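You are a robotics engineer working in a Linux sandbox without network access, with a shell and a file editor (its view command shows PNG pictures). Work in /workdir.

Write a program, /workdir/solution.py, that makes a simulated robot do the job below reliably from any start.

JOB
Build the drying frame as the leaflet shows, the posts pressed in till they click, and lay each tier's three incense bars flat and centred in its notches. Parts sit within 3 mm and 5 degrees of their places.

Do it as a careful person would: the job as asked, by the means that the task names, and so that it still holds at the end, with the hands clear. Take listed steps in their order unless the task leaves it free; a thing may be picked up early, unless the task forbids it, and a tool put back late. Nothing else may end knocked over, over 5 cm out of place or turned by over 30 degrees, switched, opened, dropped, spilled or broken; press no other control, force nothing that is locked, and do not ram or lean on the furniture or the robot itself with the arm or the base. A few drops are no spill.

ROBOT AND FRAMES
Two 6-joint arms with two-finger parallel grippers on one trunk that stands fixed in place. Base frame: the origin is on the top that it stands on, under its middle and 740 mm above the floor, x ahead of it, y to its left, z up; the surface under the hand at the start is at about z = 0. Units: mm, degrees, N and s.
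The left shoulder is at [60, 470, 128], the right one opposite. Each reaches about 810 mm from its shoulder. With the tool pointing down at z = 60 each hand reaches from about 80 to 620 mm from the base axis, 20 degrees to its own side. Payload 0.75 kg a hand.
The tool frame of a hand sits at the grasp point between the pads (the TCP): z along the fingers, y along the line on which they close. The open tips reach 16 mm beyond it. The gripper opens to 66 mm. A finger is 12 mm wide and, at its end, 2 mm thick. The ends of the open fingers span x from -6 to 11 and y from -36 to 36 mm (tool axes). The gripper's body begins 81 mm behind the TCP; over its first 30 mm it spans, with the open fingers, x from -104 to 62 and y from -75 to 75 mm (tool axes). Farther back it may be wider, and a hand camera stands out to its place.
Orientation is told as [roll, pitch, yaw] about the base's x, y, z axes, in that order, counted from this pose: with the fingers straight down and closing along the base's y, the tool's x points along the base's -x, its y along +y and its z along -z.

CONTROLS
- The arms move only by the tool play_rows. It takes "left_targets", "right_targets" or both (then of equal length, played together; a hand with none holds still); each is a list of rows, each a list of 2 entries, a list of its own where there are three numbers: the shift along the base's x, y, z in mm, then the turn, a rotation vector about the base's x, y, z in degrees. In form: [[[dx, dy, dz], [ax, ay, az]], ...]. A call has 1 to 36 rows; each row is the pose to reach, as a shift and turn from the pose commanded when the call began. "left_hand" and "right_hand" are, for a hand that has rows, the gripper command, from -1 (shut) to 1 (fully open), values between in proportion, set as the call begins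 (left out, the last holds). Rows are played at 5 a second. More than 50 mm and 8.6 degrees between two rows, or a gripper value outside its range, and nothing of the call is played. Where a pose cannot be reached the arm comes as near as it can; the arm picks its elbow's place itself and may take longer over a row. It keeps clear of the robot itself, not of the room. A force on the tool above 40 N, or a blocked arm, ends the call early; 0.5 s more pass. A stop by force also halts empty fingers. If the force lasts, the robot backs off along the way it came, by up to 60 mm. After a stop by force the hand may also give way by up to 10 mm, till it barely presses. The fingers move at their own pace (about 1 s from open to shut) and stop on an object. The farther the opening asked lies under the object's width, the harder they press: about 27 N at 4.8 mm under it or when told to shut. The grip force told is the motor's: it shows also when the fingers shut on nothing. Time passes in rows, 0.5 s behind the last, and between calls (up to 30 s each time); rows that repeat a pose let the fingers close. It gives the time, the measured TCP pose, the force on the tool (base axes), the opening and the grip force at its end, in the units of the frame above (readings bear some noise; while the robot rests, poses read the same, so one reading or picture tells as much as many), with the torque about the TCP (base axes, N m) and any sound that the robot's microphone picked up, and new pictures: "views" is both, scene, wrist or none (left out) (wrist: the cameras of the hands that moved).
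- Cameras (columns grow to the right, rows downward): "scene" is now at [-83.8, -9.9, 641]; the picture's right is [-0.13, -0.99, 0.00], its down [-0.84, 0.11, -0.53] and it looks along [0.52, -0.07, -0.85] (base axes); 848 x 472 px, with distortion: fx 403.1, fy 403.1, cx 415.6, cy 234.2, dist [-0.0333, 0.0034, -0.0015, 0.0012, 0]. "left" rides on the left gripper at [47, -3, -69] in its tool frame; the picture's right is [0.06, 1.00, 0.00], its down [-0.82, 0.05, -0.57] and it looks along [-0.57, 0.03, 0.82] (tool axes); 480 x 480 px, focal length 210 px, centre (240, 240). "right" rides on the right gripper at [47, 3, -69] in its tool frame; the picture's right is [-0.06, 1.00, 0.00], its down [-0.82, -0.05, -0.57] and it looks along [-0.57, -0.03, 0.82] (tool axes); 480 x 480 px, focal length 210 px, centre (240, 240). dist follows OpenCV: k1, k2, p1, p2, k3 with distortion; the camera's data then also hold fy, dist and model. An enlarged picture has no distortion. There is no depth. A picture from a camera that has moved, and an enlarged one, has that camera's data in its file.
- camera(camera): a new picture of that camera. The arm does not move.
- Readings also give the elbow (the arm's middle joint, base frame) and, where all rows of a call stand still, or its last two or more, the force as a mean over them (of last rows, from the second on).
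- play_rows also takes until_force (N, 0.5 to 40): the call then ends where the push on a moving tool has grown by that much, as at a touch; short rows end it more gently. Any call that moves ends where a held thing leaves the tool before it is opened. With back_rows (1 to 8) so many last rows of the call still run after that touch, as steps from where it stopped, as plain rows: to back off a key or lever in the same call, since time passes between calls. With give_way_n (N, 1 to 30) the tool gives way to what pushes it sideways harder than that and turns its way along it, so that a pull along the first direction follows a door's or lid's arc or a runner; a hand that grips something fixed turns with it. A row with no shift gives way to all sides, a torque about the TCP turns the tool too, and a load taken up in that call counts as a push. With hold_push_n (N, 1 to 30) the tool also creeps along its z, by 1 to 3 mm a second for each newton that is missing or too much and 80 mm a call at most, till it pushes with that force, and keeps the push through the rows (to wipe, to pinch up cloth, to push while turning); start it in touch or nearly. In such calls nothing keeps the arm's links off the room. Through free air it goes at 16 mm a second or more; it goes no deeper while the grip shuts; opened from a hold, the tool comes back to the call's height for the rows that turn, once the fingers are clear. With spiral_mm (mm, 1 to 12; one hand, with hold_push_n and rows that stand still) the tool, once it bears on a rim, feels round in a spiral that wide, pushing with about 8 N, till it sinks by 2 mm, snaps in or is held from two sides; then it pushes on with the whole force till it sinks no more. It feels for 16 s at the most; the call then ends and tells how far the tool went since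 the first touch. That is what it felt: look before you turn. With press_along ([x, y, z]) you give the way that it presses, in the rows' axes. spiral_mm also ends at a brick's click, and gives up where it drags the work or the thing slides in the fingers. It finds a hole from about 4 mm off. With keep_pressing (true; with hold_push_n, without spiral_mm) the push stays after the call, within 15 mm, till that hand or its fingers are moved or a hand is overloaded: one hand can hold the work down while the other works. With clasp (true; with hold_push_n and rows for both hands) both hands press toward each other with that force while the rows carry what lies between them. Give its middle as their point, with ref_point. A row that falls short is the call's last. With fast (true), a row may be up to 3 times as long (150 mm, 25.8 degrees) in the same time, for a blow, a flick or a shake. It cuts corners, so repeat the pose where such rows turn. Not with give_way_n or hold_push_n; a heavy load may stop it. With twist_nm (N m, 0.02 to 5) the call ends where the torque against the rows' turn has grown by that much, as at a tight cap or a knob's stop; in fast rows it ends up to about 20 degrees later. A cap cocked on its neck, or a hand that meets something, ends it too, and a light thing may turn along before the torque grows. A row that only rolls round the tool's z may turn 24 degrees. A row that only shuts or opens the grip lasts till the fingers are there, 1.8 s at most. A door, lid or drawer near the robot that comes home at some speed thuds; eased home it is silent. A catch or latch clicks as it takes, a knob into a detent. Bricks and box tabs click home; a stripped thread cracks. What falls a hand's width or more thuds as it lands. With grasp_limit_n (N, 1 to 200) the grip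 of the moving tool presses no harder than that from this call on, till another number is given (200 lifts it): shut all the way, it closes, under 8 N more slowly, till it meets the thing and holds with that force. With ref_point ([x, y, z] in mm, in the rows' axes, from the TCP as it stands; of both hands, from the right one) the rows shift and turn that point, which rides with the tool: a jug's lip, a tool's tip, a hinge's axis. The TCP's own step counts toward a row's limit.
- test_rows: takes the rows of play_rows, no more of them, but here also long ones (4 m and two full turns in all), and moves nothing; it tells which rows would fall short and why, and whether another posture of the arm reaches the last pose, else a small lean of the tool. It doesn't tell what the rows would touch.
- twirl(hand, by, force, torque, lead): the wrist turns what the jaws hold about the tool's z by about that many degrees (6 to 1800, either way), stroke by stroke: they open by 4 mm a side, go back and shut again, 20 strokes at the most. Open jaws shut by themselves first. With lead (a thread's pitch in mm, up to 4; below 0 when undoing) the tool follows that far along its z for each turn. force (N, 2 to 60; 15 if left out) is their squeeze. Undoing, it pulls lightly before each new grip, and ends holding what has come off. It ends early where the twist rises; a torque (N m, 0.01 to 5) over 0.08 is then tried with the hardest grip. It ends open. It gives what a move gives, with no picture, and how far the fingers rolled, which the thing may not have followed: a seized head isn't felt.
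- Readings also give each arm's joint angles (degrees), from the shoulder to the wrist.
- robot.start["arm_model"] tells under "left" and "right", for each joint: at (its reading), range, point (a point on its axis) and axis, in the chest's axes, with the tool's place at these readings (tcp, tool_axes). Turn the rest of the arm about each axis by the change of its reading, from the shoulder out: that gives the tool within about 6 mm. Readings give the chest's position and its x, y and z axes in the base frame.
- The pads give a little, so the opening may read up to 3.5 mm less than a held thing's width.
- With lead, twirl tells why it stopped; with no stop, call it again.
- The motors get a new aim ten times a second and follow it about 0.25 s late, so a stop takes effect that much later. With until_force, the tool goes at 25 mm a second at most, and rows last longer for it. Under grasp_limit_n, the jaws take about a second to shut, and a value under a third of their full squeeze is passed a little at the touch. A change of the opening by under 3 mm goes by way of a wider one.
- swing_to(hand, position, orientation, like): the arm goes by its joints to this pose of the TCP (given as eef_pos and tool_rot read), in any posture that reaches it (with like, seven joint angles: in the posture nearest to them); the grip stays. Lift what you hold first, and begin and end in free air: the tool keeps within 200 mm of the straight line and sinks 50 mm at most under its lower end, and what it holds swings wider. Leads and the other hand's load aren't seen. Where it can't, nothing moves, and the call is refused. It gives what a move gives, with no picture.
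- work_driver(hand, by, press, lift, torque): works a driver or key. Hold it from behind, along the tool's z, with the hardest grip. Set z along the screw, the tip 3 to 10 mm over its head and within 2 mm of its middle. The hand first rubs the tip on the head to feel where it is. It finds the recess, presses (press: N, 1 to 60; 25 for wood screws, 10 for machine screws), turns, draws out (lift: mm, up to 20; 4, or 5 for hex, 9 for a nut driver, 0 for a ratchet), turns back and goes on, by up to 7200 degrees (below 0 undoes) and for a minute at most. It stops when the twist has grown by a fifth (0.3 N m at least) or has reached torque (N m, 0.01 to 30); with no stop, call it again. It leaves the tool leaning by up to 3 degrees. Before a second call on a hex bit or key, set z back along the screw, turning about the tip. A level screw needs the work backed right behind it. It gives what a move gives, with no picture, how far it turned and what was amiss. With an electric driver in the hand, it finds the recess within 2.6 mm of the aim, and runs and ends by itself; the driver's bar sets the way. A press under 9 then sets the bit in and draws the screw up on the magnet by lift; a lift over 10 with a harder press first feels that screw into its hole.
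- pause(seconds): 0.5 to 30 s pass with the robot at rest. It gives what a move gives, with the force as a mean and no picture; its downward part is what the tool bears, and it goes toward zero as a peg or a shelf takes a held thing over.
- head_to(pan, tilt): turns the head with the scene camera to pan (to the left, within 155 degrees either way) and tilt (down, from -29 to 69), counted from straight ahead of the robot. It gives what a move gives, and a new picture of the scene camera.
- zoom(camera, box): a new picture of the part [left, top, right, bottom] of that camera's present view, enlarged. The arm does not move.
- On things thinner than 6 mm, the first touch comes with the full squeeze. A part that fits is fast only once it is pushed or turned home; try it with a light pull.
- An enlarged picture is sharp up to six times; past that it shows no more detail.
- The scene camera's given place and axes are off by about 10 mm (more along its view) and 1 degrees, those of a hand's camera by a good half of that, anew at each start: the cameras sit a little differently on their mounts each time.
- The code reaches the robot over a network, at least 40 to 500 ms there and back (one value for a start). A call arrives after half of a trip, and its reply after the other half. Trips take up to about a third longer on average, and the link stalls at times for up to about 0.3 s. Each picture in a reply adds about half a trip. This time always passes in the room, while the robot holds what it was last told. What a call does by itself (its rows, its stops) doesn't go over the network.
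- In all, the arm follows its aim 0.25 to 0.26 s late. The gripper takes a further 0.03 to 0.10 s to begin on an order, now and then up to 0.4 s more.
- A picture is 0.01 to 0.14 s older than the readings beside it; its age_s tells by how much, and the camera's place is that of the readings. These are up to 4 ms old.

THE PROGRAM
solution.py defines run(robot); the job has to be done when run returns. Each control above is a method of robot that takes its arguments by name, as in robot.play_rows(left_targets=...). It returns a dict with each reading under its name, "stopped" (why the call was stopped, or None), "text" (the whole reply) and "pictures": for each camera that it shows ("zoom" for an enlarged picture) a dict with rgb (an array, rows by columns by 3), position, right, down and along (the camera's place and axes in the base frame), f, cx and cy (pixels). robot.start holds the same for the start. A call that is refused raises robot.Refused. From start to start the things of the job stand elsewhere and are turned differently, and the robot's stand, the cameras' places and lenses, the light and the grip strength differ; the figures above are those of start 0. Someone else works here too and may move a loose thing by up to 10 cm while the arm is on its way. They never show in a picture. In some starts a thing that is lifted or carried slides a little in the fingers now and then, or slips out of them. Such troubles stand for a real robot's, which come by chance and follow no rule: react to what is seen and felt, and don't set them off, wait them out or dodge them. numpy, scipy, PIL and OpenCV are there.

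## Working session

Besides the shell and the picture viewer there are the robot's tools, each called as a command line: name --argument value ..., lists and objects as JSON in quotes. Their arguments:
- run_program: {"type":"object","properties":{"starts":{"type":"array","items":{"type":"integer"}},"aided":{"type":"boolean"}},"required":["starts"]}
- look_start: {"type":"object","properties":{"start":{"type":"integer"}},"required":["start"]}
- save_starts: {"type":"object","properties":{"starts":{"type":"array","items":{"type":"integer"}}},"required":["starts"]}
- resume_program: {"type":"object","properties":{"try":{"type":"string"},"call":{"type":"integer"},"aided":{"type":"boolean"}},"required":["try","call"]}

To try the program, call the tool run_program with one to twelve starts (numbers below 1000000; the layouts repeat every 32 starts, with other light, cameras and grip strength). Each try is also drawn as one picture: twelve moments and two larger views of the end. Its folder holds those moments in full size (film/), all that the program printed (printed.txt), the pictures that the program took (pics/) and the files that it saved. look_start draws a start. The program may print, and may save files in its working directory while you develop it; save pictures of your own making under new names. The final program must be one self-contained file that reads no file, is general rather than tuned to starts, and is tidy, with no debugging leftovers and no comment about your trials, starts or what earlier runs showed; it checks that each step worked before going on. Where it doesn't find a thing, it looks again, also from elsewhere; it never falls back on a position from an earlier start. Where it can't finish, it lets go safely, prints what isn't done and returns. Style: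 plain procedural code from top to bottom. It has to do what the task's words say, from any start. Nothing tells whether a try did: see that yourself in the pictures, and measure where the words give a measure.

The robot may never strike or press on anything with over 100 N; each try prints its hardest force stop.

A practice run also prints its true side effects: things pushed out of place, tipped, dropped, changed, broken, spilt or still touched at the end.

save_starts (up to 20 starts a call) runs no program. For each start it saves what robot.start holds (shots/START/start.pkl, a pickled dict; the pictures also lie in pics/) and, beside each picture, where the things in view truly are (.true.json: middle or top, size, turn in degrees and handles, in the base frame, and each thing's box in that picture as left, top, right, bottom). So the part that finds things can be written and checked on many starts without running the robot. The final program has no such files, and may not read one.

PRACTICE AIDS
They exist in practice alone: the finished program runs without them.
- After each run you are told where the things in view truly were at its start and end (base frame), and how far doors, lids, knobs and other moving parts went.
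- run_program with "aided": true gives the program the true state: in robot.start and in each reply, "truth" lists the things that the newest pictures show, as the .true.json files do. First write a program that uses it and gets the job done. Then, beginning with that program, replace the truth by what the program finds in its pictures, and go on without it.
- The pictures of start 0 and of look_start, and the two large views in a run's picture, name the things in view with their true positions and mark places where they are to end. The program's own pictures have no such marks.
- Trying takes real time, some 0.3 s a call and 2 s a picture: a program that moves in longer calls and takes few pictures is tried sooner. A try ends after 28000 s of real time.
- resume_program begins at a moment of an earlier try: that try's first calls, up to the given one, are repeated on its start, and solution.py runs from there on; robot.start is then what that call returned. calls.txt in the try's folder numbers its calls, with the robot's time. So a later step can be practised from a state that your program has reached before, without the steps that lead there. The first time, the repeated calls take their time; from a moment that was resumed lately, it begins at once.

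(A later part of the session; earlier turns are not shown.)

```bash
cd /workdir && cat src/g_plan.py src/h_cal.py
```

```text
# ---------------------------------------------------------------- keeping clear of things

FAR_ENOUGH, TRAVEL_ROOM, WORK_ROOM = 30.0, 20.0, 3.0
# Slices of a finger: x range, thickness, z range.
FINGER = [(-4, 10, 3.7, 10, 16), (-6, 11, 6, 5, 10), (-8, 12, 8.2, 0, 5), (-13, 14, 12.5, -10, 0),
          (-22, 20, 18, -30, -10), (-32, 28, 26, -81, -30)]
# Boxes of the arm: the frame they ride on and two opposite corners.
ARM_BOXES = [(1, (-25, -36, 130), (75, 36, 315)), (2, (-30, -30, 0), (30, 30, 285)),
             (6, (-116, -24, -140), (-28, 24, -81)), (6, (-28, -76, -111), (28, 76, -81)),
             (6, (28, -13, -111), (63, 13, -68)), (6, (-38, -38, -228), (38, 38, -111))]


def box(low, high, pose=np.eye(4)):
    low, high = np.array(low, float), np.array(high, float)
    return pose @ shift(*(low + high) / 2), np.abs(high - low) / 2


def arm_boxes(arm, path, width, load=None):
    """The arm's boxes all along a path; load is a held (shape, pose in the tool frame)."""
    frames = links(arm, np.atleast_2d(path))
    boxes = [(frame, *box(low, high)) for frame, low, high in ARM_BOXES]
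    boxes += [(6, *box((x0, side * width / 2, z0), (x1, side * (width / 2 + thick), z1)))
              for side in (-1, 1) for x0, x1, thick, z0, z1 in FINGER]
    if load:
        boxes.append((6, load[1], load[0].size / 2))
    return np.stack([frames[frame] @ pose for frame, pose, _ in boxes], 1), np.array([half for *_, half in boxes])


def obstacles(arm, *left_out, extra=(), brush=(0, 0, 0)):
    """All the boxes that this arm has to keep clear of. Brush is how far along x, y and z it may graze things."""
    foot, low, high = world.leaflet
    boxes = [box((-400, -900, -50), (900, 900, -1.5)), box((world.far, -900, 0), (1200, 900, 900)),
             box((-400, -1000, 0), (900, world.right, 900)),
             box((0, low, 0), (80, high, 320), shift(foot) @ turn("y", 29)),
             box((-36, -36, 0), (36, 36, 800)), box((-52, -52, 0), (52, 52, 20))]
    for each in world.arms:
        x, y, z = each.shoulder
        boxes += [box((x - 92, y - 92, 0), (x + 92, y + 92, 25)), box((x - 58, y - 58, 0), (x + 58, y + 58, z + 35))]
        if each is not arm:
            poses, halves = arm_boxes(each, each.rest, 66)
            boxes += zip(poses[0], halves)
    things = without(world.things, *[each.load for each in world.arms], *left_out)
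    boxes += [(pose, (part.size / 2 - brush @ pose[:3, :3] ** 2).clip(1)) for part, pose in parts_of(things)]
    boxes += [(pose, part.size / 2) for part, pose in extra]
    return np.array([pose for pose, _ in boxes]), np.array([half for _, half in boxes])


def separation(pose_a, half_a, pose_b, half_b):
    """For pairs of boxes: the widest gap between them along any of their separating axes."""
    a, b = np.swapaxes(pose_a[:, :3, :3], 1, 2), np.swapaxes(pose_b[:, :3, :3], 1, 2)
    axes = unit(np.concatenate([a, b, np.cross(a[:, :, None], b[:, None]).reshape(-1, 9, 3) + 1e-6], 1))
    spans = np.abs(axes @ pose_a[:, :3, :3]) @ half_a[..., None] + np.abs(axes @ pose_b[:, :3, :3]) @ half_b[..., None]
    return (np.abs(axes @ (pose_b[:, :3, 3:] - pose_a[:, :3, 3:])) - spans).max((1, 2))


def room_at(arm, postures, width, around, load=None):
    """The room that the arm has in each of these postures; below zero where it cannot be."""
    postures = np.atleast_2d(postures)
    if len(postures) > 400:
        return np.concatenate([room_at(arm, half, width, around, load) for half in np.array_split(postures, 2)])
    possible = ((postures > JOINT_LOW) & (postures < JOINT_HIGH)).all(1)
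    rooms = np.full(len(postures), -1.0)
    if not possible.any():
        return rooms
    poses, halves = arm_boxes(arm, postures[possible], width, load)
    room = np.full(len(poses), FAR_ENOUGH)
    spans, other_spans = ((np.abs(p[..., :3, :3]) @ h[..., None])[..., 0] for p, h in ((poses, halves), around))
    apart = np.abs(poses[:, :, None, :3, 3] - around[0][:, :3, 3]) - spans[:, :, None] - other_spans
    point, own, other = np.nonzero(apart.max(-1) < FAR_ENOUGH)
    np.minimum.at(room, point, separation(poses[point, own], halves[own], around[0][other], around[1][other]))
    point, link, own = np.array(np.meshgrid(range(len(poses)), [0, 1], [2, 3, len(halves) - 1])).reshape(3, -1)
    np.minimum.at(room, point, 3 * separation(poses[point, link], halves[link], poses[point, own], halves[own]))
    rooms[possible] = room
    return rooms


def room_along(arm, path, width, around, load=None):
    """The room at each point of a path; there is none where the joints would have to jump."""
    smooth = np.r_[True, np.abs(np.diff(path, axis=0)).max(1) < 25]
    return np.where(smooth, room_at(arm, path, width, around, load), -1.0)


def way_out(arm, pose, width, around, load=None):
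    """A straight path from a tool pose into the open, as steep and then as short as can be; or None."""
    least = min(WORK_ROOM, room_at(arm, joints_for(arm, pose), width, around, load)[0] - 0.3)
    slopes = [(turn("z", np.arange(0, 360, 24)) @ turn("y", lean))[:, :3, 2] for lean in (12, 25, 45, 70)]
    for ways in [[np.array([0, 0, 1.0]), -pose[:3, 2]]] + slopes:
        paths = []
        for path in [tool_line(arm, pose, shift(*200 * way) @ pose) for way in ways]:
            room = room_along(arm, path, width, around, load)
            ends = np.flatnonzero((room > TRAVEL_ROOM + 2) & (np.minimum.accumulate(room) > max(least, 0)))
            if len(ends):
                paths.append((ends[0] - room[:ends[0] + 1].min(), path[:ends[0] + 1]))
        if paths:
            return min(paths, key=lambda each: each[0])[1]
    return None


def way_up(arm, width, around, load):
    """From a tight spot straight up: into the open, or as far as the arm reaches."""
    path = np.vstack([joints(arm), tool_line(arm, tool(arm), shift(z=160) @ tool(arm))[1:]])
    path = path[np.logical_and.accumulate(((path > JOINT_LOW - 3) & (path < JOINT_HIGH + 3)).all(1))]
    if not len(path):
        return joints(arm)[None]
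    clear = np.flatnonzero(room_at(arm, path, width, around, load) > TRAVEL_ROOM + 2)
    return path[:clear[0] + 1] if len(clear) else path


def way_between(arm, start, end, width, around, load=None):
    """A path through the open between two joint positions: direct, or else by way of one or two others."""
    def free(one, other):
        return room_along(arm, joint_line(one, other), width, around, load).min() >= least

    least = min(TRAVEL_ROOM, room_at(arm, start, width, around, load)[0] - 1)
    if free(start, end):
        return joint_line(start, end)
    random = np.random.default_rng(0)
    vias = start + (end - start) * random.uniform(0, 1, (600, 1))
    vias += (random.normal(size=(600, 6)) * [20, 20, 25, 25, 30, 40] - [0, 15, 0, 0, 0, 0]) * random.uniform(0.2, 1.5, (600, 1))
    vias = list(vias[room_at(arm, vias, width, around, load) >= FAR_ENOUGH])
    weights = np.array([2, 2, 1.5, 1, 1, 0.7])
    vias.sort(key=lambda via: norm((via - start) * weights) + norm((via - end) * weights))
    firsts, lasts = [], []
    for via in vias:
        firsts += [via] if free(start, via) else []
        lasts += [via] if free(via, end) else []
        for first, last in [(a, b) for a in firsts for b in lasts if a is via or b is via][::-1][:12]:
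            if free(first, last):
                return np.vstack([joint_line(start, first), joint_line(first, last), joint_line(last, end)])
    raise Trouble("there is no free way for the arm")


def load_of(arm):
    return (SHAPES[arm.load.kind], arm.in_hand) if arm.load else None


def run_path(arm, path, step=30.0):
    """Follows a path that should be free, and makes sure that the arm has got to its end."""
    stopped = follow(arm, path, step)
    if stopped:
        raise Trouble(f"the {arm.name} arm was stopped: {stopped}")
    if norm(gap(tool(arm), tool_at(arm, path[-1]))[:3]) > 15:
        raise Trouble(f"the {arm.name} arm fell short")


def go_to(arm, pose):
    """Takes the tool out into the open, across, and in to the pose."""
    width, around, load = opening(arm), obstacles(arm), load_of(arm)
    leave, enter = (way_out(arm, end, width, around, load) for end in (tool(arm), pose))
    if leave is None:
        leave = way_up(arm, width, around, load)
    if enter is None:
        raise Trouble("there is no free way to that place")
    across = way_between(arm, leave[-1], enter[-1], width, around, load)
    arm.parked = False
    if len(leave) > 3:
        run_path(arm, leave, 14)
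    else:
        across = np.vstack([leave, across])
    if len(enter) > 3:
        run_path(arm, across)
        run_path(arm, enter[::-1], 14)
    else:
        run_path(arm, np.vstack([across, enter[::-1]]))


def park(*arms):
    for arm in arms:
        if not arm.parked:
            go_to(arm, tool_at(arm, arm.rest))
            arm.parked = True


def go_straight(arm, pose, step=12.0, free=True):
    """Moves the tool along a straight line. Returns by how much the pads miss their goal."""
    path = tool_line(arm, tool(arm), pose)
    if np.isnan(path).any():
        raise Trouble("the place is out of reach")
    stopped = follow(arm, path, step, free)
    if stopped:
        raise Trouble(f"the {arm.name} arm was stopped: {stopped}")
    return (carry(tool(arm), [PAD]) - carry(pose, [PAD]))[0]


def settle(arm, pose, points, within):
    """Brings the tool to a nearby pose, till the points that it carries are that close to their goals."""
    for _ in range(5):
        miss = carry(tool(arm), points) - carry(pose, points)
        dbg("settle", gap(pose, tool(arm)))  #D
        if norm(miss * [1, 1, 0.5], axis=1).max() < within:
            return
        go_straight(arm, pose)


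# ---------------------------------------------------------------- calibration

# The unknowns: for each arm six joint offsets and six of its camera's mount, then x, y and turn of the base.
CALIBRATION_DOUBT = np.array(2 * [2, 1.5, 1.5, 3, 2, 2.5, 4, 4, 4, 0.4, 0.4, 0.4] + [25, 25, 2.5])


def built_mount(arm):
    side = -SIDES[arm.name]
    return shift(47, 2.8 * side, -67.8) @ turn("z", 3.45 * side) @ turn("y", -35.1) @ turn("z", 90)


def calibrated(values, arm, base):
    """The joint offsets, camera mount and base pose that these values stand for."""
    own = values[:12] if arm is world.arms[0] else values[12:24]
    return own[:6], built_mount(arm) @ pose_of(own[6:]), base @ pose_of([*values[24:26], 0, 0, 0, values[26]])


def expected_eye(values, shot, base):
    """Where the camera of a shot should be, seen from the tool or from the base."""
    offsets, mount, base = calibrated(values, shot.arm, base)
    return mount if shot.joints is None else inv(base) @ tool_at(shot.arm, shot.joints + offsets) @ mount


def eye_slopes(values, shot, base):
    eye = expected_eye(values, shot, base)
    return eye, np.array([six_of(inv(eye) @ expected_eye(values + 0.01 * step, shot, base)) / 0.01
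                          for step in np.eye(len(values))]).T


def measure_eye(shot, values, spread, base):
    """Finds the camera's pose in a shot, starting from what is known so far."""
    eye, slopes = eye_slopes(values, shot, base)
    doubt = np.linalg.cholesky(1.5 * slopes @ spread @ slopes.T + np.diag([2, 2, 2, 0.3, 0.3, 0.3]) ** 2)
    shot.view.eye = guess(eye, doubt)
    body = guess(np.eye(4), np.zeros(6), [(shot.part, np.eye(4))])
    certainty = fit([shot.view], [body])[6:, 6:] - 0.999 * np.eye(6)
    play_in_joints = [0.3, 0.3, 0.3, 0.05, 0.05, 0.05] if shot.joints is None else [0.7, 0.7, 0.7, 0.12, 0.12, 0.12]
    shot.weight = inv(2 * doubt @ inv(certainty) @ doubt.T + np.diag(play_in_joints) ** 2)
    shot.eye, shot.good = shot.view.eye.pose, body.match[0] > 0.6 and body.shown[0] > 25
    dbg("eye", shot.arm.name, shot.joints is None, six_of(inv(eye) @ shot.eye), body.match, body.shown)  #D


def solve_calibration(values, shots, base):
    for _ in range(2):
        certainty = np.diag(CALIBRATION_DOUBT ** -2)
        pull = -certainty @ values
        for shot in [shot for shot in shots if shot.good]:
            eye, slopes = eye_slopes(values, shot, base)
            miss = six_of(inv(eye) @ shot.eye)
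            weight = shot.weight / (1 + (len(shots) > 6) * (miss @ shot.weight @ miss) / 40)
            certainty += slopes.T @ weight @ slopes
            pull += slopes.T @ weight @ miss
        values = values + np.linalg.solve(certainty, pull)
    return values, inv(certainty)


def viewpoints(arm, point, distance):
    """Postures in which the hand's camera looks down on a point from about that far."""
    random, around, postures = np.random.default_rng(1), obstacles(arm), []
    inward = -45 * SIDES[arm.name]
    for _ in range(400):
        pose = (turn("z", inward + random.uniform(-70, 70)) @ turn("y", -random.uniform(0, 50))
                @ turn("z", random.choice([0, 180, 180]) + random.uniform(-50, 50)) @ DOWN)
        sight = (pose @ arm.mount)[:3, :3] @ unit([0, -0.35, 1])
        pose[:3, 3] = point - distance * random.uniform(1, 1.3) * sight - pose[:3, :3] @ arm.mount[:3, 3]
        q = joints_for(arm, pose)
        if sight[2] < -0.7 and q[2] > 35 and q[4] > 25 and abs(q[5]) < 150 and pose[2, 3] > distance - 80:
            wobbles = [joints_for(arm, wobble @ pose) for wobble in (shift(z=-25), shift(25))]
            if room_at(arm, [q] + wobbles, 66, around).min() >= FAR_ENOUGH:
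                postures.append(q)
    return postures


def varied_viewpoints(arm, point, count):
    """Tool poses from which the hand's camera sees a point, as different in their joints as can be."""
    postures, weights = viewpoints(arm, point, 230), [2, 2, 1, 1, 1, 0.6]
    chosen = postures[:1]
    while 0 < len(chosen) < min(count, len(postures)):
        chosen.append(max(postures, key=lambda q: min(norm((q - other) * weights) for other in chosen)))
    return [tool_at(arm, q) for q in sorted(chosen, key=lambda q: q[5] * SIDES[arm.name])]


def calibrate_arms():
    """Shows each hand's camera the base from many sides and solves for the true joints, mounts and base."""
    base, shots = world.base.pose, []
    values, spread = np.zeros(27), np.diag(CALIBRATION_DOUBT ** 2)
    for arm in world.arms:
        for number, pose in enumerate(varied_viewpoints(arm, base[:3, 3], 7)):
            go_to(arm, pose)
            set_grip(arm, (66, 30)[number % 2])
            view = hand_view(arm)
            for q, part in ((None, finger_shape(opening(arm))), (read_joints(arm), SHAPES["base"])):
                shots.append(Record(arm=arm, view=view, joints=q, part=part))
                measure_eye(shots[-1], values, spread, base)
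            values, spread = solve_calibration(values, shots, base)
            arm.offsets, arm.mount, _ = calibrated(values, arm, base)
        park(arm)
    for shot in shots:
        measure_eye(shot, values, spread, base)
    values, spread = solve_calibration(values, shots, base)
    for arm in world.arms:
        arm.offsets, arm.mount, world.base.pose = calibrated(values, arm, base)
        if sum(shot.good for shot in shots if shot.arm is arm and shot.joints is not None) < 4:
            raise Trouble(f"the {arm.name} camera does not find the base")
    dbg("calibration", values, np.sqrt(np.diag(spread)), "base", world.base.pose[:3, 3], heading(world.base.pose))  #D


def calibrate_scene(doubt):
    """Finds the scene camera's true pose from an enlarged picture of the base."""
    view = scene_view(corners_of(SHAPES["base"], world.base.pose) + CORNERS * [30, 30, 0], doubt)
    body = test_place(view, "base", world.base.pose, np.zeros(6), without(world.things, world.base))
    dbg("scene camera", six_of(inv(view.eye.first) @ view.eye.pose), body.match)  #D
    if body.match[0] < 0.6:
        raise Trouble("the base is not where it was")
    correction = inv(view.eye.first) @ view.eye.pose
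    world.scene_error = world.scene_error @ correction
    world.scene.eye = guess(world.scene.eye.pose @ correction, np.zeros(6))
```

```bash
cd /workdir && cat src/i_grip.py
```

```text
# ---------------------------------------------------------------- choosing how to hold a part

PAD = np.array([3.5, 0.0, 12.0])
TIP_CORNERS = np.array([[-4.0, 0, 16], [10, 0, 16]])
POST_DEPTH, HOVER = 14.0, 45.0
STANDING = turn("y", -90)
# Where to hold a lying part: how far from its middle, how high the finger tips are, and at what cost.
RAIL_HOLDS = [(17, 7, 0), (17, 14, 0.7), (17, 17, 4), (50, 12, 3)]
BAR_HOLDS = [(4, 2, 0), (16, 2, 0.3), (28, 2, 1), (42, 2, 6)]


def slots_of(kind, tier=0):
    """The places of a tier's parts, in the frame of the base."""
    if kind == "post":
        return [shift(x, y, 12 - POST_DEPTH + POST_LENGTH / 2) @ STANDING for x, y in HOLES]
    if kind == "rail":
        return [shift(0, y, 26 + 28 * tier) for y in (-HOLE_Y, HOLE_Y)]
    return [shift(x, 0, 32.5 + 28 * tier) @ turn("z", 90) for x in NOTCHES]


def entry_height(kind, slot):
    """How far above its place a part begins to engage."""
    if kind == "rail":
        return 12 - POST_DEPTH + POST_LENGTH - (slot[2, 3] - 14)
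    return POST_DEPTH if kind == "post" else 13.0


def twins(thing):
    """The turns of a part that make no difference. The ends of a post look alike, but only its foot clicks."""
    ends = turn("z", np.array([0] if thing.foot_known else [0, 180]))
    rolls = turn("x", np.arange(0, 360, 15 if thing.kind == "post" else 360))
    return (ends[:, None] @ rolls).reshape(-1, 4, 4)


def post_grips(thing):
    """A post is held near its top. Where it lies, the finger tips can reach only just past its axis."""
    grips = []
    for lean in np.arange(-105, 106, 7.5):
        hand, side = turn("y", lean) @ DOWN @ shift(*-PAD), np.sign(lean)
        back = side * ((-side * carry(hand, TIP_CORNERS)[:, 0]).max() - 4.2)
        holds = [(40, 0, 0), (25, 0, 0.5)] if stands(thing) and abs(lean) <= 75 else []
        if abs(lean) >= 52:
            holds += [(35, back, 1)] + ([] if stands(thing) else [(20, back, 1.5), (5, back, 3)])
        grips += [(shift(along) @ inv(STANDING) @ shift(out) @ hand, cost + (lean / 35) ** 2) for along, out, cost in holds]
    return grips


def flat_grips(thing):
    """A rail or a bar is held from above. One that has rolled over is held by its top, so that it can be tipped."""
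    roll, grips = roll_of(thing.kind, thing.pose), []
    height = rolled_size(SHAPES[thing.kind], roll)[2]
    for lean in np.arange(-45, 46, 7.5):
        hand = turn("y", lean) @ DOWN @ shift(*-PAD)
        tips_down = -height / 2 - carry(hand, TIP_CORNERS)[:, 2].min()
        for along, rise, cost in RAIL_HOLDS if thing.kind == "rail" else BAR_HOLDS:
            grips += [(turn("x", -roll) @ turn("z", end) @ shift(side * along, 0, tips_down + (height - 8 if roll else rise)) @ hand,
                       cost + (lean / 35) ** 2) for side in (-1, 1) for end in ((0, 180) if roll else (0,))]
    return grips


def grips_for(thing):
    """Ways to hold a part: the tool's poses in the part's frame, and how awkward each is."""
    poses, costs = zip(*(post_grips if thing.kind == "post" else flat_grips)(thing))
    return np.array(poses), np.array(costs)


def held_width(kind, grip):
    return np.abs(grip[:3, 1]).round() @ SHAPES[kind].size if kind != "post" else SHAPES[kind].size[1]


def awkwardness(arm, poses, heights, width, around):
    """The cost of working at each tool pose and at these heights above it; infinite where it can't be done."""
    cost, poses = np.zeros(poses.shape[:-2]).ravel(), poses.reshape(-1, 4, 4)
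    for height in heights:
        left = np.flatnonzero(np.isfinite(cost))
        q = joints_for(arm, shift(z=height) @ poses[left])
        room = room_at(arm, q, width, around)
        limits = np.minimum(q - JOINT_LOW, JOINT_HIGH - q)
        strain = (np.c_[(12 - limits) / 6, (45 - q[:, 2]) / 12, (35 - q[:, 4]) / 10].clip(0) ** 2).sum(1)
        strain += ((11 - room).clip(0) / 3) ** 2 * (height > 0) + (24 - room).clip(0) / 5 * (height == heights[-1])
        fits = (room > 2.5) & (q[:, 4] > 12) & (limits > 3).all(1)
        cost[left] = np.where(fits, np.maximum(cost[left], strain), np.inf)
    sight = (poses @ arm.mount)[:, :3, 2]
    return cost + (1 + sight[:, 2]) * 2


def table_costs(arm, thing, pose, grips, gaps, roll=0.0, brush=0.0):
    """For each grip: its cost at a part in this pose, with the best twin pose and opening for it.
    With roll the hand comes in askew, and the part turns into line as the fingers shut."""
    part, poses = SHAPES[thing.kind], pose @ twins(thing)
    widths = held_width(thing.kind, grips[0]) + np.array(gaps)
    propped = abs(pose[2, 0]) < 0.9 and not lies_flat(thing.kind, pose)
    around = obstacles(arm, thing, extra=[(part, pose)], brush=np.array([brush, brush, 4 * propped]))
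    approach = shift(z=widths.max() / 2 * np.sin(np.radians(abs(roll)))) @ turn("x", roll) @ grips
    costs = np.array([awkwardness(arm, poses[:, None] @ approach, (0, 6, 20, HOVER), width, around)
                      for width in widths]).reshape(-1, len(grips)) + abs(roll) / 2 + 2 * brush
    best = costs.argmin(0)
    return Record(cost=costs.min(0), pose=poses[best % len(poses)], width=widths[best // len(poses)], approach=approach)


def source_costs(arm, thing, grips):
    """Ways to take hold of a part; the askew and the tight ones only if there is no easy one."""
    ways = [table_costs(arm, thing, thing.pose, grips, (24, 14, 8))]
    if ways[0].cost.min() > 10 and thing.kind != "post":
        ways += [table_costs(arm, thing, thing.pose, grips, (10,), roll) for roll in (-16, -8, 8, 16)]
    if min(way.cost.min() for way in ways) > 20:
        ways += [table_costs(arm, thing, thing.pose, grips, (8,), brush=brush) for brush in (4, 8)]
    return ways


def goal_costs(arm, thing, goals, grips, heights, gap):
    """For each grip: its cost at the best of some goals for the part, and which that is."""
    costs = awkwardness(arm, goals[:, None] @ grips, heights, held_width(thing.kind, grips[0]) + gap, obstacles(arm, thing))
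    costs = costs.reshape(-1, len(grips))
    return costs.min(0), costs.argmin(0)


def slot_costs(arm, thing, slot, grips):
    slots, top = slot @ twins(thing), entry_height(thing.kind, slot) + 15
    cost, best = goal_costs(arm, thing, world.base.pose @ slots, grips, (0, 6, top / 2, top, top + 10), 8)
    return Record(cost=cost, pose=slots[best], in_frame=True)


def tipping_costs(arm, thing, roll, grips):
    """The goals here are tilted so far that the rolled part, when let go, falls a quarter turn back."""
    part = SHAPES[thing.kind]
    tilt = turn("x", roll - np.sign(roll) * (58 if thing.kind == "rail" and roll != 180 else 50))
    rise = 1 - corners_of(part, tilt)[:, 2].min() - part.size[2] / 2
    goals = np.array([shift(z=rise) @ spot @ turn("z", end) @ tilt for spot in free_spots(thing) for end in (0, 180)])
    cost, best = goal_costs(arm, thing, goals, grips, (0, 8, 25, HOVER), 0)
    return Record(cost=cost + best / 20, pose=goals[best])


def best_plan(arm, thing, grips, source, target):
    total = grips[1] + source.cost + target.cost + world.random.uniform(0, min(world.mishaps, 4), len(source.cost))
    i = total.argmin()
    return Record(cost=total[i], arm=arm, thing=thing, pose=source.pose[i], grip=grips[0][i], width=source.width[i],
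                  approach=source.approach[i], goal=target.pose[i], in_frame=hasattr(target, "in_frame"))


def cheapest(plans):
    return min(plans, key=lambda plan: plan.cost, default=Record(cost=np.inf))


def separations(kind, poses, boxes):
    """For each pose of a part: its gap to the nearest of the boxes."""
    return np.min([separation(poses, SHAPES[kind].size / 2, np.broadcast_to(pose, poses.shape), half)
                   for pose, half in boxes], 0)


def free_spots(thing, keep_off=()):
    """Places on the open table between the arms where a part can be laid, the roomiest and nearest first."""
    size = SHAPES[thing.kind].size
    spots = np.array([shift(x, y, size[2] / 2) @ turn("z", angle) for x in range(110, 480, 25)
                      for y in range(-300, 301, 25) for angle in range(0, 360 if thing.foot_known else 180, 30)])
    wide = [(Record(size=part.size + 100), pose) for part, pose in parts_of(keep_off)]
    poses, halves = obstacles(world.arms[0], thing, extra=wide)
    room = separations(thing.kind, spots, zip(poses[1:], halves[1:]))
    cost = norm((spots[:, :2, 3] - [180, 0]) * [0.6, 1], axis=1) / 30 - room.clip(0, 40) / 6
    chosen = []
    for i in np.argsort(cost):
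        if room[i] > 14 and len(chosen) < 40 and all(np.abs(gap(spots[i], other)).max() > 26 for other in chosen):
            chosen.append(spots[i])
    return chosen


def plan_move(things, slots, keep_off=()):
    """How to take one of the things to one of the slots, or else to a spot from where it can get there.
    With no slots it is laid on any free spot. The cost is infinite if there is no way."""
    model, grips = things[0], grips_for(things[0])
    sources = [(arm, thing, source) for arm in world.arms for thing in things
               for source in source_costs(arm, thing, grips[0]) if np.isfinite(source.cost).any()]
    roll = roll_of(model.kind, model.pose)
    if roll:
        targets = {arm.name: tipping_costs(arm, model, roll, grips[0]) for arm in world.arms}
        return cheapest([best_plan(arm, thing, grips, source, targets[arm.name]) for arm, thing, source in sources])
    targets = [(arm, slot_costs(arm, model, slot, grips[0])) for arm in world.arms for slot in slots]
    best = cheapest([best_plan(arm, thing, grips, source, target)
                     for arm, thing, source in sources for placer, target in targets if placer is arm])
    for number, spot in enumerate(free_spots(model, keep_off) if sources and best.cost > 12 else []):
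        stops = {arm.name: table_costs(arm, model, spot, grips[0], (16,)) for arm in world.arms}
        relay = cheapest([best_plan(arm, thing, grips, source, stops[arm.name]) for arm, thing, source in sources])
        relay.cost += 8 + min((best_plan(arm, model, grips, stops[arm.name], target).cost for arm, target in targets), default=0)
        best = cheapest([best, relay])
        if best.cost < 12 + number:
            break
    return best


def plan_next(due, slots):
    """The next part to move and how, or None. What lies awry is taken first. If the parts that are due
    can't be got at, a neighbour has to make way."""
    def distance(thing):
        return separations(thing.kind, thing.pose[None], [(other.pose, SHAPES[other.kind].size / 2) for other in due])[0]

    parts = without(loose_things(), *things_of("holder"))
    awry = sorted(filter(lies_awry, parts), key=lambda thing: -thing.pose[2, 3])
    choices = [([thing], slots if thing.kind == due[0].kind else []) for thing in awry] + [(without(due, *awry), slots)]
    choices += [([thing], []) for thing in sorted(without(parts, *due), key=distance) if distance(thing) < 40]
    for things, goals in choices:
        plan = plan_move(things, goals, [] if goals else due) if things else cheapest([])
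        if np.isfinite(plan.cost):
            return plan
    return None


def plan_drag(thing):
    """How to drag a part along its length, under the shut finger tips, to where the fingers get round it; or None."""
    length, _, height = rolled_size(SHAPES[thing.kind], roll_of(thing.kind, thing.pose))
    level, grips = shift(*thing.pose[:3, 3]) @ turn("z", heading(thing.pose)), grips_for(thing)[0]
    tips = product((-0.37, 0, 0.37), range(-30, 31, 10), (-20, 0, 20), (90, -90))
    hands = np.array([level @ shift(along * length) @ turn("x", lean) @ shift(z=height / 2) @ turn("y", rake)
                      @ turn("z", angle) @ DOWN @ shift(-3, 0, -16) for along, lean, rake, angle in tips])
    for far, end, arm in product((40, 70, 100, 140, 190), (-1, 1), world.arms):
        way, around = end * level[:3, 0], obstacles(arm, thing)
        goal = shift(*far * way) @ thing.pose
        if not hidden(goal[:3, 3] + way * length / 2, level[None, :3, 3], zip(*around))[0]:
            costs = sum(awkwardness(arm, shift(*step * way) @ hands, (0, 10, HOVER), 0, around) for step in np.linspace(0, far, 5))
            if np.isfinite(costs).any() and any(table_costs(each, thing, goal, grips, (14, 8)).cost.min() < 25 for each in world.arms):
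                return Record(arm=arm, thing=thing, goal=goal, touch=hands[costs.argmin()])
    return None
```

```bash
cd /workdir && cat src/j_hands.py src/z_run.py
```

```text
# ---------------------------------------------------------------- picking and placing

# The doubt about a held part that sits as it was gripped, and about one that may have slid.
SNUG, SLIDDEN = [1.5, 0.7, 1, 1.2, 1.5, 1.2], [9, 0.7, 3, 1.2, 7, 1.2]


def look_at(arm, thing):
    """Measures with the hand's camera where a thing lies. Returns how far it is from where it was thought."""
    if stands(thing):
        doubt = level_doubt(thing.pose, 5, 0, 0.5, 1.5)
    elif lies_flat(thing.kind, thing.pose):
        doubt = level_doubt(thing.pose, 5, 3, 1.5 if thing.kind == "rail" else 0.5, 0.3)
    else:
        doubt = level_doubt(thing.pose, 4, 2, 1, 1)
    view = hand_view(arm)
    body = test_place(view, thing.kind, thing.pose, doubt, without(world.things, thing))
    dbg("look", thing.kind, gap(thing.pose, body.pose), body.match, body.shown, body.score, body.in_sight)  #D
    snap("look", [view], [body])  #D
    if body.score < 0.4:
        forget(thing)
        raise Trouble(f"the {thing.kind} is not where it was")
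    moved, thing.pose = norm(body.pose[:3, 3] - thing.pose[:3, 3]), body.pose
    return moved


def held_guess(arm, doubt):
    """The held part, free to shift and to swivel between the pads."""
    at_pads = arm.in_hand.copy()
    at_pads[:3, 3] = PAD
    return guess(tool(arm) @ at_pads, doubt, [(SHAPES[arm.load.kind], inv(at_pads) @ arm.in_hand)])


def find_load(arm, views, others):
    """Fits the held part where it should be and, in case it has slid, wherever a view finds it."""
    options = [held_guess(arm, SNUG)]
    fit(views, options, others, sought=[])
    for view in views:
        options.append(held_guess(arm, SLIDDEN))
        search(view, options[-1], blocks_of(others))
        fit(views, options[-1:], others, sought=[])
    merits = [held.match @ held.shown for held in options]
    dbg("load", *[f"{held.doubt @ held.steps} {held.match} {merit:.0f} |" for held, merit in zip(options, merits)])  #D
    merits[0] *= 1.04
    return options[np.argmax(merits)]


def take_in(arm, held):
    arm.in_hand = inv(tool(arm)) @ held.pose @ held.parts[0][1]


def grasp(plan):
    arm, thing = plan.arm, plan.thing
    thing.pose = plan.pose
    set_grip(arm, plan.width)
    go_to(arm, shift(z=HOVER) @ thing.pose @ plan.approach)
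    if look_at(arm, thing) > 6:
        go_straight(arm, shift(z=HOVER) @ thing.pose @ plan.approach)
        look_at(arm, thing)
    propped = not (stands(thing) or lies_flat(thing.kind, thing.pose))
    target = shift(z=-1.5 * propped) @ thing.pose @ plan.approach
    top = corners_of(SHAPES[thing.kind], thing.pose)[:, 2].max()
    settle(arm, shift(z=min(top + 5 - carry(target, TIP_CORNERS)[:, 2].min(), HOVER)) @ target, [PAD], 1.2)
    miss = go_straight(arm, target, 8, free=False)
    dbg("down", miss)  #D
    if norm(miss) > 6.5:
        raise Trouble(f"the fingers do not get down to the {thing.kind}")
    set_grip(arm, 0, grasp_limit_n=12 if thing.kind in TIERS else 200)
    play(arm, [arm.command] * 3)
    dbg("shut", opening(arm), world.reading[arm.name + "_finger_force"], gap(target, tool(arm)))  #D
    width = opening(arm) + 1
    fits = abs(width - held_width(thing.kind, plan.grip)) <= 2.2
    if not fits and not (thing.kind in TIERS and abs(width - 13) < 4):
        set_grip(arm, max(plan.width, width + 5))
        forget(thing)
        raise Trouble(f"the {thing.kind} does not lie between the fingers as it should")
    arm.load, arm.in_hand = thing, shift(*(inv(tool(arm)) @ target)[:3, 3] * [1, 0, 1]) @ inv(plan.grip)
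    arm.setbacks = 0
    if not fits:
        arm.in_hand = arm.in_hand @ turn("x", 90 - 2 * roll_of(thing.kind, thing.pose))
        raise Trouble(f"the {thing.kind} has rolled over between the fingers")


def pick(plan):
    grasp(plan)
    go_straight(plan.arm, shift(z=28) @ tool(plan.arm), 8, free=False)


def aim(arm, slot):
    """Measures how the part sits in the hand and where the frame is, as this arm reckons places.
    Returns the tool pose that puts the part in its slot."""
    hand = hand_view(arm)
    bars = parts_of(laid_bars())
    load = [(SHAPES[arm.load.kind], tool(arm) @ arm.in_hand)]
    scene = scene_view(np.vstack([corners_of(SHAPES["base"], world.base.pose), corners_of(*load[0])]))
    locate_frame(scene, bars + load)
    frame = guess(world.base.pose, [2.5, 2.5, 2, 0.4, 0.4, 0.6], frame_parts())
    fit([hand], [frame], bars + load, sought=[])
    scene.eye = guess(frame.pose @ inv(world.base.pose) @ scene.eye.pose, np.zeros(6))
    held = find_load(arm, [scene, hand], bars + [(part, frame.pose @ at) for part, at in frame.parts])
    scene.eye = guess(scene.eye.pose, [4, 4, 4, 0.3, 0.3, 0.5])
    fit([scene, hand], [frame, held], bars, sought=[])
    dbg("aim frame", frame.doubt @ frame.steps, frame.match, frame.shown, "held", held.doubt @ held.steps, held.match, held.shown)  #D
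    snap("aim", [scene, hand], [frame, held])  #D
    if held.match @ held.shown < 0.4 * max(held.shown.sum(), 50):
        raise Trouble(f"it is unclear how the {arm.load.kind} sits in the hand")
    take_in(arm, held)
    return frame.pose @ slot @ inv(arm.in_hand)


def ends_of(arm):
    """The two ends of the held part, in the tool frame."""
    return carry(arm.in_hand, np.outer([-0.45, 0.45], [SHAPES[arm.load.kind].size[0], 0, 0]))


def let_go(arm):
    thing, arm.load = arm.load, None
    thing.pose = tool(arm) @ arm.in_hand
    set_grip(arm, opening(arm) + 9)
    play(arm, [arm.command] * 2)


def height_over(arm, goal):
    return (carry(tool(arm), [PAD]) - carry(goal, [PAD]))[0, 2]


def work_down(arm, goal, height):
    """Bears down on the held part and sways it till it has sunk to that height over its goal."""
    for force, sway in ((4, 2.5), (5, 4), (7, 5), (9, 6.5)):
        if height_over(arm, goal) > height and arm.load.kind not in TIERS:
            push_down(arm, shift(z=height_over(arm, goal)) @ goal, force, sway)
            dbg("sway", force, gap(goal, tool(arm)), world.reading[arm.name + "_force"])  #D
    return height_over(arm, goal) <= height


def press_home(arm, goal):
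    """Presses the held post into its hole, ever harder, till it clicks."""
    for force in (3, 5, 7, 10, 13, 16):
        if not world.snapped:
            push_down(arm, goal, force, 3 * (force > 7))
            dbg("press", force, gap(goal, tool(arm)), world.reading[arm.name + "_force"], world.snapped)  #D
    push_down(arm, tool(arm), 0)
    return world.snapped


def line_up(arm, slot, height):
    """Brings the held part to that height over its slot. Returns the tool pose for the slot itself."""
    for _ in range(4):
        goal = aim(arm, slot)
        above = shift(z=height) @ goal
        far = norm(carry(above, ends_of(arm)) - carry(tool(arm), ends_of(arm)), axis=1).max()
        if far > 14 or room_at(arm, joints_for(arm, above), opening(arm), obstacles(arm))[0] < 0:
            go_to(arm, shift(z=8) @ above)
        else:
            settle(arm, above, ends_of(arm), 1.2)
        if far < 3:
            break
    if far > 6:
        raise Trouble(f"the {arm.load.kind} does not come over its place")
    return goal


def put_in(arm, goal, entry):
    """Lowers the held part into its place. Tells whether it got home."""
    world.snapped = False
    miss = go_straight(arm, shift(z=entry - 9) @ goal, 5, free=False)
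    dbg("entered", miss, world.reading[arm.name + "_force"])  #D
    if not work_down(arm, goal, entry - 5.5):
        return False
    if height_over(arm, goal) > 0:
        miss = go_straight(arm, shift(z=-1) @ goal, 10, free=False)
    dbg("seated", miss, world.reading[arm.name + "_force"], world.snapped)  #D
    return press_home(arm, goal) if arm.load.kind == "post" else work_down(arm, goal, 3.5)


def place(arm, slot):
    thing = arm.load
    entry = entry_height(thing.kind, slot)
    go_to(arm, shift(z=entry + 15) @ world.base.pose @ slot @ inv(arm.in_hand))
    for _ in range(3):
        goal = line_up(arm, slot, entry + 7)
        if put_in(arm, goal, entry):
            let_go(arm)
            thing.slot, thing.pose = slot, world.base.pose @ slot
            return
        seated = height_over(arm, goal) < 3
        go_straight(arm, shift(z=entry + 15) @ goal, 8, free=False)
        if seated and thing.kind == "post" and not thing.foot_known:
            arm.in_hand, thing.foot_known = arm.in_hand @ turn("z", 180), True
            raise Trouble("the post does not click with this end down")
    raise Trouble(f"the {thing.kind} does not go in")


def lay_down(arm, spot):
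    """Sets the held part down. One that is set down tilted tips over as the fingers draw back, and is sought anew."""
    thing, goal = arm.load, spot @ inv(arm.in_hand)
    go_to(arm, shift(z=25) @ goal)
    go_straight(arm, shift(z=-1.5) @ goal, 6, free=False)
    tipping = roll_of(thing.kind, DOWN @ arm.in_hand) != 0 or abs(spot[2, 0]) > 0.2
    let_go(arm)
    thing.pose = laid_flat(thing.kind, spot)
    if tipping:
        world.sure = False
        forget(thing)
        go_straight(arm, shift(z=4) @ tool(arm) @ shift(z=-30), 5, free=False)


def put_aside(arm):
    """Sets the held part down on a free spot of the table, as flat as the grip allows."""
    thing, grips = arm.load, inv(arm.in_hand)[None]
    roll, part = roll_of(thing.kind, DOWN @ arm.in_hand), SHAPES[thing.kind]
    tilts = [turn("y", side * pitch) for pitch in (0, 2, 4, 8, 25, 50, 75) for side in (1, -1)]
    spots = [spot @ shift(z=-corners_of(part, tilt)[:, 2].min() - part.size[2] / 2) @ tilt
             for tilt, spot in product(tilts, free_spots(thing))]
    stops = (table_costs(arm, thing, spot, grips, (10,)) for spot in spots)
    for stop in [tipping_costs(arm, thing, roll, grips)] if roll else stops:
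        if np.isfinite(stop.cost[0]):
            return lay_down(arm, stop.pose[0])
    raise Trouble(f"there is no spot to put the {thing.kind} down")


def drag(plan):
    """The soft arm bears on the part with a few newtons when it is sent a little too deep."""
    arm, thing, pressing = plan.arm, plan.thing, shift(z=-5) @ plan.touch
    set_grip(arm, 0)
    go_to(arm, shift(z=20) @ plan.touch)
    settle(arm, shift(z=8) @ plan.touch, [PAD], 1.2)
    go_straight(arm, pressing, 6, free=False)
    dbg("drag", gap(plan.touch, tool(arm)), world.reading[arm.name + "_force"])  #D
    snap("drag", [hand_view(arm)], [])  #D
    go_straight(arm, plan.goal @ inv(thing.pose) @ pressing, 8, free=False)
    dbg("dragged", gap(plan.touch, tool(arm)), world.reading[arm.name + "_force"])  #D
    snap("drag", [hand_view(arm)], [])  #D
    go_straight(arm, shift(z=20) @ tool(arm), 8, free=False)
    thing.pose, world.sure = plan.goal, False


def fetch(kind, slots):
    """Brings a part of that kind to one of the slots, or takes a step toward that."""
    due = [thing for thing in loose_things() if thing.kind == kind]
    if not due:
        raise Trouble(f"no {kind} is in sight")
    plan = plan_next(due, slots)
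    if plan:
        dbg("plan", plan.thing.kind, plan.arm.name, plan.cost, plan.pose[:3, 3], plan.grip[:3, 3], plan.grip[:3, 2], plan.width, plan.in_frame, plan.goal[:3, 3])  #D
        pick(plan)
        return (place if plan.in_frame else lay_down)(plan.arm, plan.goal)
    for plan in filter(None, map(plan_drag, due)):
        dbg("plan", "drag", plan.arm.name, plan.thing.pose[:3, 3], plan.goal[:3, 3], plan.touch[:3, 3], plan.touch[:3, 2])  #D
        return drag(plan)
    raise Trouble(f"there is no way to bring a {kind} to its place")


def deliver(arm, slots):
    """Puts the held part into the slot that suits the grip best, or down if there is none."""
    options = [slot_costs(arm, arm.load, slot, inv(arm.in_hand)[None]) for slot in slots]
    best = min(options, key=lambda each: each.cost[0], default=None)
    arm.setbacks += 1
    if best and np.isfinite(best.cost[0]) and arm.setbacks <= 2 and not roll_of(arm.load.kind, DOWN @ arm.in_hand):
        place(arm, best.pose[0])
    else:
        put_aside(arm)


def press_again(rail, height):
    """Takes hold of a rail that hangs on its posts and works it down."""
    slot, rail.slot = rail.slot, None
    rail.pose = shift(z=height) @ rail.pose
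    try:
        plan = plan_move([rail], [slot])
        if not np.isfinite(plan.cost):
            raise Trouble("a rail hangs on its posts out of reach")
        grasp(plan)
        work_down(plan.arm, shift(z=-height) @ tool(plan.arm), 0.5)
        let_go(plan.arm)
    finally:
        forget(rail)
        add_thing("rail", world.base.pose @ slot, slot)
    park(plan.arm)


def check_placed(things):
    """Measures parts in the frame. A bar that lies badly counts as loose again. Tells whether all is well."""
    view = scene_view(corners_of(SHAPES["base"], shift(z=30) @ world.base.pose) + CORNERS * [0, 0, 50])
    locate_frame(view, parts_of(laid_bars()))
    for thing in things:
        others = without(world.things, thing)
        if thing.kind == "rail":
            body = test_threaded(view, thing.slot, others)
        else:
            doubt = (1, 0, 2, 0.5) if thing.kind == "post" else (5, 1.5, 0.2, 0.2)
            body = test_place(view, thing.kind, thing.pose, level_doubt(thing.pose, *doubt), others)
        off = six_of(inv(thing.pose) @ body.pose)
        dbg("placed", thing.kind, off, body.match, body.shown, body.score, body.in_sight)  #D
        snap("placed", [view], [body])  #D
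        if thing.kind != "post" and body.score < 0.3:
            forget(thing)
            raise Trouble(f"a {thing.kind} is not in its place")
        if thing.kind == "rail" and off[2] > 2.5:
            press_again(thing, off[2])
            return False
        if thing.kind in TIERS and (abs(off[0]) > 2 or abs(off[1]) > 2.8 or abs(off[5]) > 3):
            thing.slot, thing.pose = None, body.pose
            return False
    return True


# ---------------------------------------------------------------- the job

HEAD_TILT = 64
MOST_MISHAPS, MOST_MOVES = 8, 60


def wake_up(robot):
    world.robot, world.reading, world.random = robot, robot.start, np.random.default_rng(0)
    world.things, world.mirages, world.balance, world.scene_error = [], [], {}, np.eye(4)
    world.snapped = world.upset = False
    world.arms = [new_arm(name) for name in SIDES]
    for arm in world.arms:
        arm.mount, arm.parked = built_mount(arm), True
        arm.rest = joints_for(arm, shift(290, 400 * SIDES[arm.name], 275) @ DOWN)
        make_view(arm.name, robot.start["pictures"][arm.name], np.eye(4), np.zeros(6))
        follow(arm, joint_line(joints(arm), arm.rest))


def look_closer(view):
    """Enlarges the places where a missing part may lie."""
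    for kind, part in SHAPES.items():
        for pose in likely_places(view, part, 0, lacking(kind) + 2) if lacking(kind) else []:
            if lacking(kind):
                find_missing(scene_view(carry(pose, CORNERS * (part.size / 2 + 20))))


def look_around():
    """Looks for the missing things in enlarged parts of the scene, straight ahead and to both sides."""
    for pan in (0, 35, -35):
        if any(map(lacking, NEEDED)):
            aim_head(pan, HEAD_TILT)
        for left in (0.25, 0, 0.5):
            for top in (0, 0.25, 0.5):
                if any(map(lacking, NEEDED)):
                    find_missing(zoom_view(np.array([left, top, left + 0.5, top + 0.5]) * np.tile(world.scene.size, 2)))
    if world.pan:
        aim_head(0, HEAD_TILT)


def look_from_above():
    """Looks for the missing things with the hands' cameras, round the frame and all over the table."""
    x, y = world.base.pose[:2, 3]
    for arm in [arm for arm in world.arms if not arm.load]:
        side = SIDES[arm.name]
        for point in ((x, y), (x + 60, y + 170 * side), (520, 400 * side), (250, 330 * side), (120, 150 * side)):
            for pose in varied_viewpoints(arm, np.array([*point, 0]), 2) if any(map(lacking, NEEDED)) else []:
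                go_to(arm, pose)
                find_missing(hand_view(arm))
        park(arm)


def get_bearings():
    """Finds the room and the things, and learns the true places of the cameras and hands."""
    world.things = []
    aim_head(0, HEAD_TILT)
    view = scene_view()
    find_table(view)
    find_missing(view)
    look_around()
    if lacking("base"):
        raise Trouble("the base is not in sight")
    world.base = things_of("base")[0]
    world.base.pose = shift(*world.base.pose[:3, 3]) @ turn("z", (heading(world.base.pose) + 90) % 180 - 90)
    world.right, first_seen = max(world.right, -600), world.base.pose
    find_leaflet(view)
    dbg("room", world.far, world.right, world.leaflet)  #D
    calibrate_arms()
    again = test_place(scene_view(), "base", first_seen, level_doubt(first_seen, 1, 0.3, 1, 0.3), [])
    dbg("base again", gap(first_seen, again.pose), again.score)  #D
    if again.score < 0.5:
        raise Trouble("the base has been moved")
    world.things = [world.base]
    calibrate_scene([12, 12, 15, 1.2, 1.2, 1.2])
    view = scene_view()
    find_table(view)
    find_leaflet(view)
    dbg("room", world.far, world.right, world.leaflet)  #D
    survey()


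def survey():
    """Checks what is known against a new picture and looks for all that is missing."""
    view, world.mirages = scene_view(), []
    find_frame(view)
    forget_moved(view)
    if world.upset:
        look_closer(view)
    else:
        find_missing(view)
    look_around()
    look_from_above()
    world.sure = True
    dbg([(t.kind, t.pose[:2, 3].round().tolist(), round(heading(t.pose))) for t in loose_things()])  #D


def withdraw(arm):
    """After a mishap: finds out whether the hand still holds its part, and takes it out of the way."""
    thing, arm.load = arm.load, None
    if thing:
        set_grip(arm, 0)
        play(arm, [arm.command] * 5)
        if opening(arm) > EMPTY:
            arm.load = thing
        else:
            forget(thing)
    park(arm)


def advance():
    """Checks the uppermost parts of the frame and moves one more part. Tells whether the frame is finished."""
    if not world.sure:
        world.upset = True
        survey()
    checkpoint()  #D
    begun = [step for step in STEPS if placed_in(*step)]
    if begun and not check_placed(placed_in(*begun[-1])):
        return False
    if not steps_left():
        return True
    kind, tier = steps_left()[0]
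    slots = free_slots(kind, tier)[:1 if kind == "post" else None]
    loaded = [arm for arm in world.arms if arm.load]
    if loaded:
        deliver(loaded[0], slots if loaded[0].load.kind == kind else [])
    else:
        fetch(kind, slots)
    park(*world.arms)
    return False


def persist(step):
    """Does a step; after each mishap it takes the hands away and tries again."""
    for world.mishaps in range(MOST_MISHAPS + 1):
        try:
            for arm in world.arms if world.mishaps else []:
                withdraw(arm)
            return step()
        except (Trouble, world.robot.Refused) as trouble:
            print("Mishap:", trouble)
            world.sure = False
            dbg("MISHAP", trouble)  #D
    raise Trouble("too many mishaps in a row")


def let_go_safely():
    for arm in world.arms:
        if arm.load:
            put_aside(arm)
        park(arm)


def run(robot):
    wake_up(robot)
    try:
        persist(get_bearings)
        for _ in range(MOST_MOVES):
            if persist(advance):
                print("The frame is built and filled.")
                return
        raise Trouble("the parts do not stay in their places")
    except Trouble as trouble:
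        left = [STEPS[step] for step in steps_left()] or ["the last check"]
        print(f"Giving up: {trouble}. Not done: {', '.join(left)}.")
    try:
        persist(let_go_safely)
    except Trouble:
        print("The hands could not be taken clear.")
```

```bash
cd /workdir && cat mock4.py && cat ed.py && ls runs && ls runs/021_start4 | head -30 && ls runs/021_start4/w*.pkl runs/021_start5/w*.pkl
```

```text
exec(open('mock.py').read().split("if __name__=='__main__':\n    for s in map(int,sys.argv[1:]):\n        setup")[0])
# a post that has rolled up against something: can it be brought into the frame?
LOG=[]; import os
def dbg(*a):
    if a[0] in('plan','MISHAP'): LOG.append(a[1] if a[0]=='plan' else 'M:'+str(a[1]))
_print=print
def print(*a,**k):
    if a[0]!='Mishap:': _print(*a,**k)
MOST_MISHAPS=1
n=int(sys.argv[1])
for s in map(int,sys.argv[2:]):
  rng=np.random.default_rng(s)
  for trial in range(n):
    setup(s); t=time.time(); LOG.clear(); world.mirages=[]
    P=things_of('post'); k=rng.integers(4); slots=slots_of('post')
    order=[0,1,2,3]; rest=[p for p in P[1:]]
    for p,j in zip(rest,[j for j in order if j!=k]):
        if j<k: p.slot=slots[j]; p.pose=world.base.pose@slots[j]
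    p=P[0]; p.foot_known=False; H=things_of('holder')[0].pose[:2,3]; B=world.base.pose[:2,3]
    poses,halves=obstacles(world.arms[0],p); boxes=list(zip(poses[1:],halves[1:]))
    while True:
        c=H+(B-H)*rng.uniform(0,1.2)+rng.normal(size=2)*60; T=shift(*c,6)@turn('z',rng.uniform(0,360))
        if separations('post',T[None],boxes)[0]>0.2: break
    way=rng.choice([-1,1])
    for _ in range(200):   # rolls on till it lies against things
        opts=[T@shift(0,way*1.0),T@shift(54)@turn('z',-way*1.0)@shift(-54),T@shift(-54)@turn('z',way*1.0)@shift(54)]
        ok=np.flatnonzero(separations('post',np.array(opts),boxes)>0.1)
        if not len(ok): break
        T=opts[ok[0]]
    p.pose=T; res='ok'
    if os.environ.get('ONLY') and f'{s}/{trial}' not in os.environ['ONLY'].split(): continue
    try:
        for m in range(14):
            if p.slot is not None: break
            persist(advance)
        else: res='LOOP'
    except Trouble as e: res='FAIL'
    print(s,trial,k,T[:2,3].round(),round(heading(T)),'gap',separations('post',T[None],boxes)[0].round(1),res,' '.join(LOG[:12]),f'{time.time()-t:.0f}s',flush=True)
    if res!='ok': pickle.dump({k:v for k,v in world.__dict__.items() if k!='robot'},open(f'tmp/case_{s}_{trial}.pkl','wb'))
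def sub(p,old,new,end=None):
    p='/workdir/'+p; s=open(p).read()
    if end is not None:
        i=s.index(old); j=s.index(end,i) if end else len(s); s=s[:i]+new+s[j:]
    else:
        assert s.count(old)==1,(p,old,s.count(old)); s=s.replace(old,new)
    open(p,'w').write(s)
002_start1
003_start0
004_start0
005_start0
006_start0
006_start3
006_start7
007_start7
008_start0
009_start13
009_start19
009_start4
009_start7
010_start13
010_start17
010_start4
011_start4
012_start4
013_start4
014_start13
014_start17
014_start4
016_start0
016_start1
016_start2
016_start3
016_start4
016_start5
017_start0
017_start1
017_start2
017_start3
017_start4
017_start5
018_start10
018_start11
018_start12
018_start13
018_start14
018_start15
018_start16
018_start17
018_start6
018_start7
018_start8
018_start9
019_start0
019_start1
019_start2
019_start3
020_start0
020_start1
020_start2
020_start3
020_start5
021_start4
021_start5
021_start6
021_start7
021_start9
calls.txt
dbg.txt
film
film.png
log.pkl
pics
printed.txt
solution.py
v0057_look0.jpg
v0065_aim0.jpg
v0065_aim1.jpg
v0072_aim0.jpg
v0072_aim1.jpg
v0083_placed0.jpg
v0086_look0.jpg
v0094_aim0.jpg
v0094_aim1.jpg
v0099_aim0.jpg
v0099_aim1.jpg
v0109_placed0.jpg
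v0112_look0.jpg
v0132_two0_0.jpg
v0132_two0_1.jpg
v0133_placed0.jpg
v0136_look0.jpg
v0144_aim0.jpg
v0144_aim1.jpg
v0147_aim0.jpg
v0147_aim1.jpg
v0151_aim0.jpg
runs/021_start4/w0054.pkl
runs/021_start4/w0082.pkl
runs/021_start4/w0108.pkl
runs/021_start4/w0132.pkl
runs/021_start4/w0162.pkl
runs/021_start4/w0178.pkl
runs/021_start4/w0194.pkl
runs/021_start4/w0196.pkl
runs/021_start4/w0198.pkl
runs/021_start4/w0200.pkl
runs/021_start4/w0202.pkl
runs/021_start4/w0204.pkl
runs/021_start4/w0206.pkl
runs/021_start4/w0208.pkl
runs/021_start4/w0210.pkl
runs/021_start5/w0053.pkl
runs/021_start5/w0079.pkl
runs/021_start5/w0103.pkl
runs/021_start5/w0133.pkl
runs/021_start5/w0137.pkl
runs/021_start5/w0141.pkl
runs/021_start5/w0145.pkl
runs/021_start5/w0149.pkl
runs/021_start5/w0153.pkl
runs/021_start5/w0157.pkl
```

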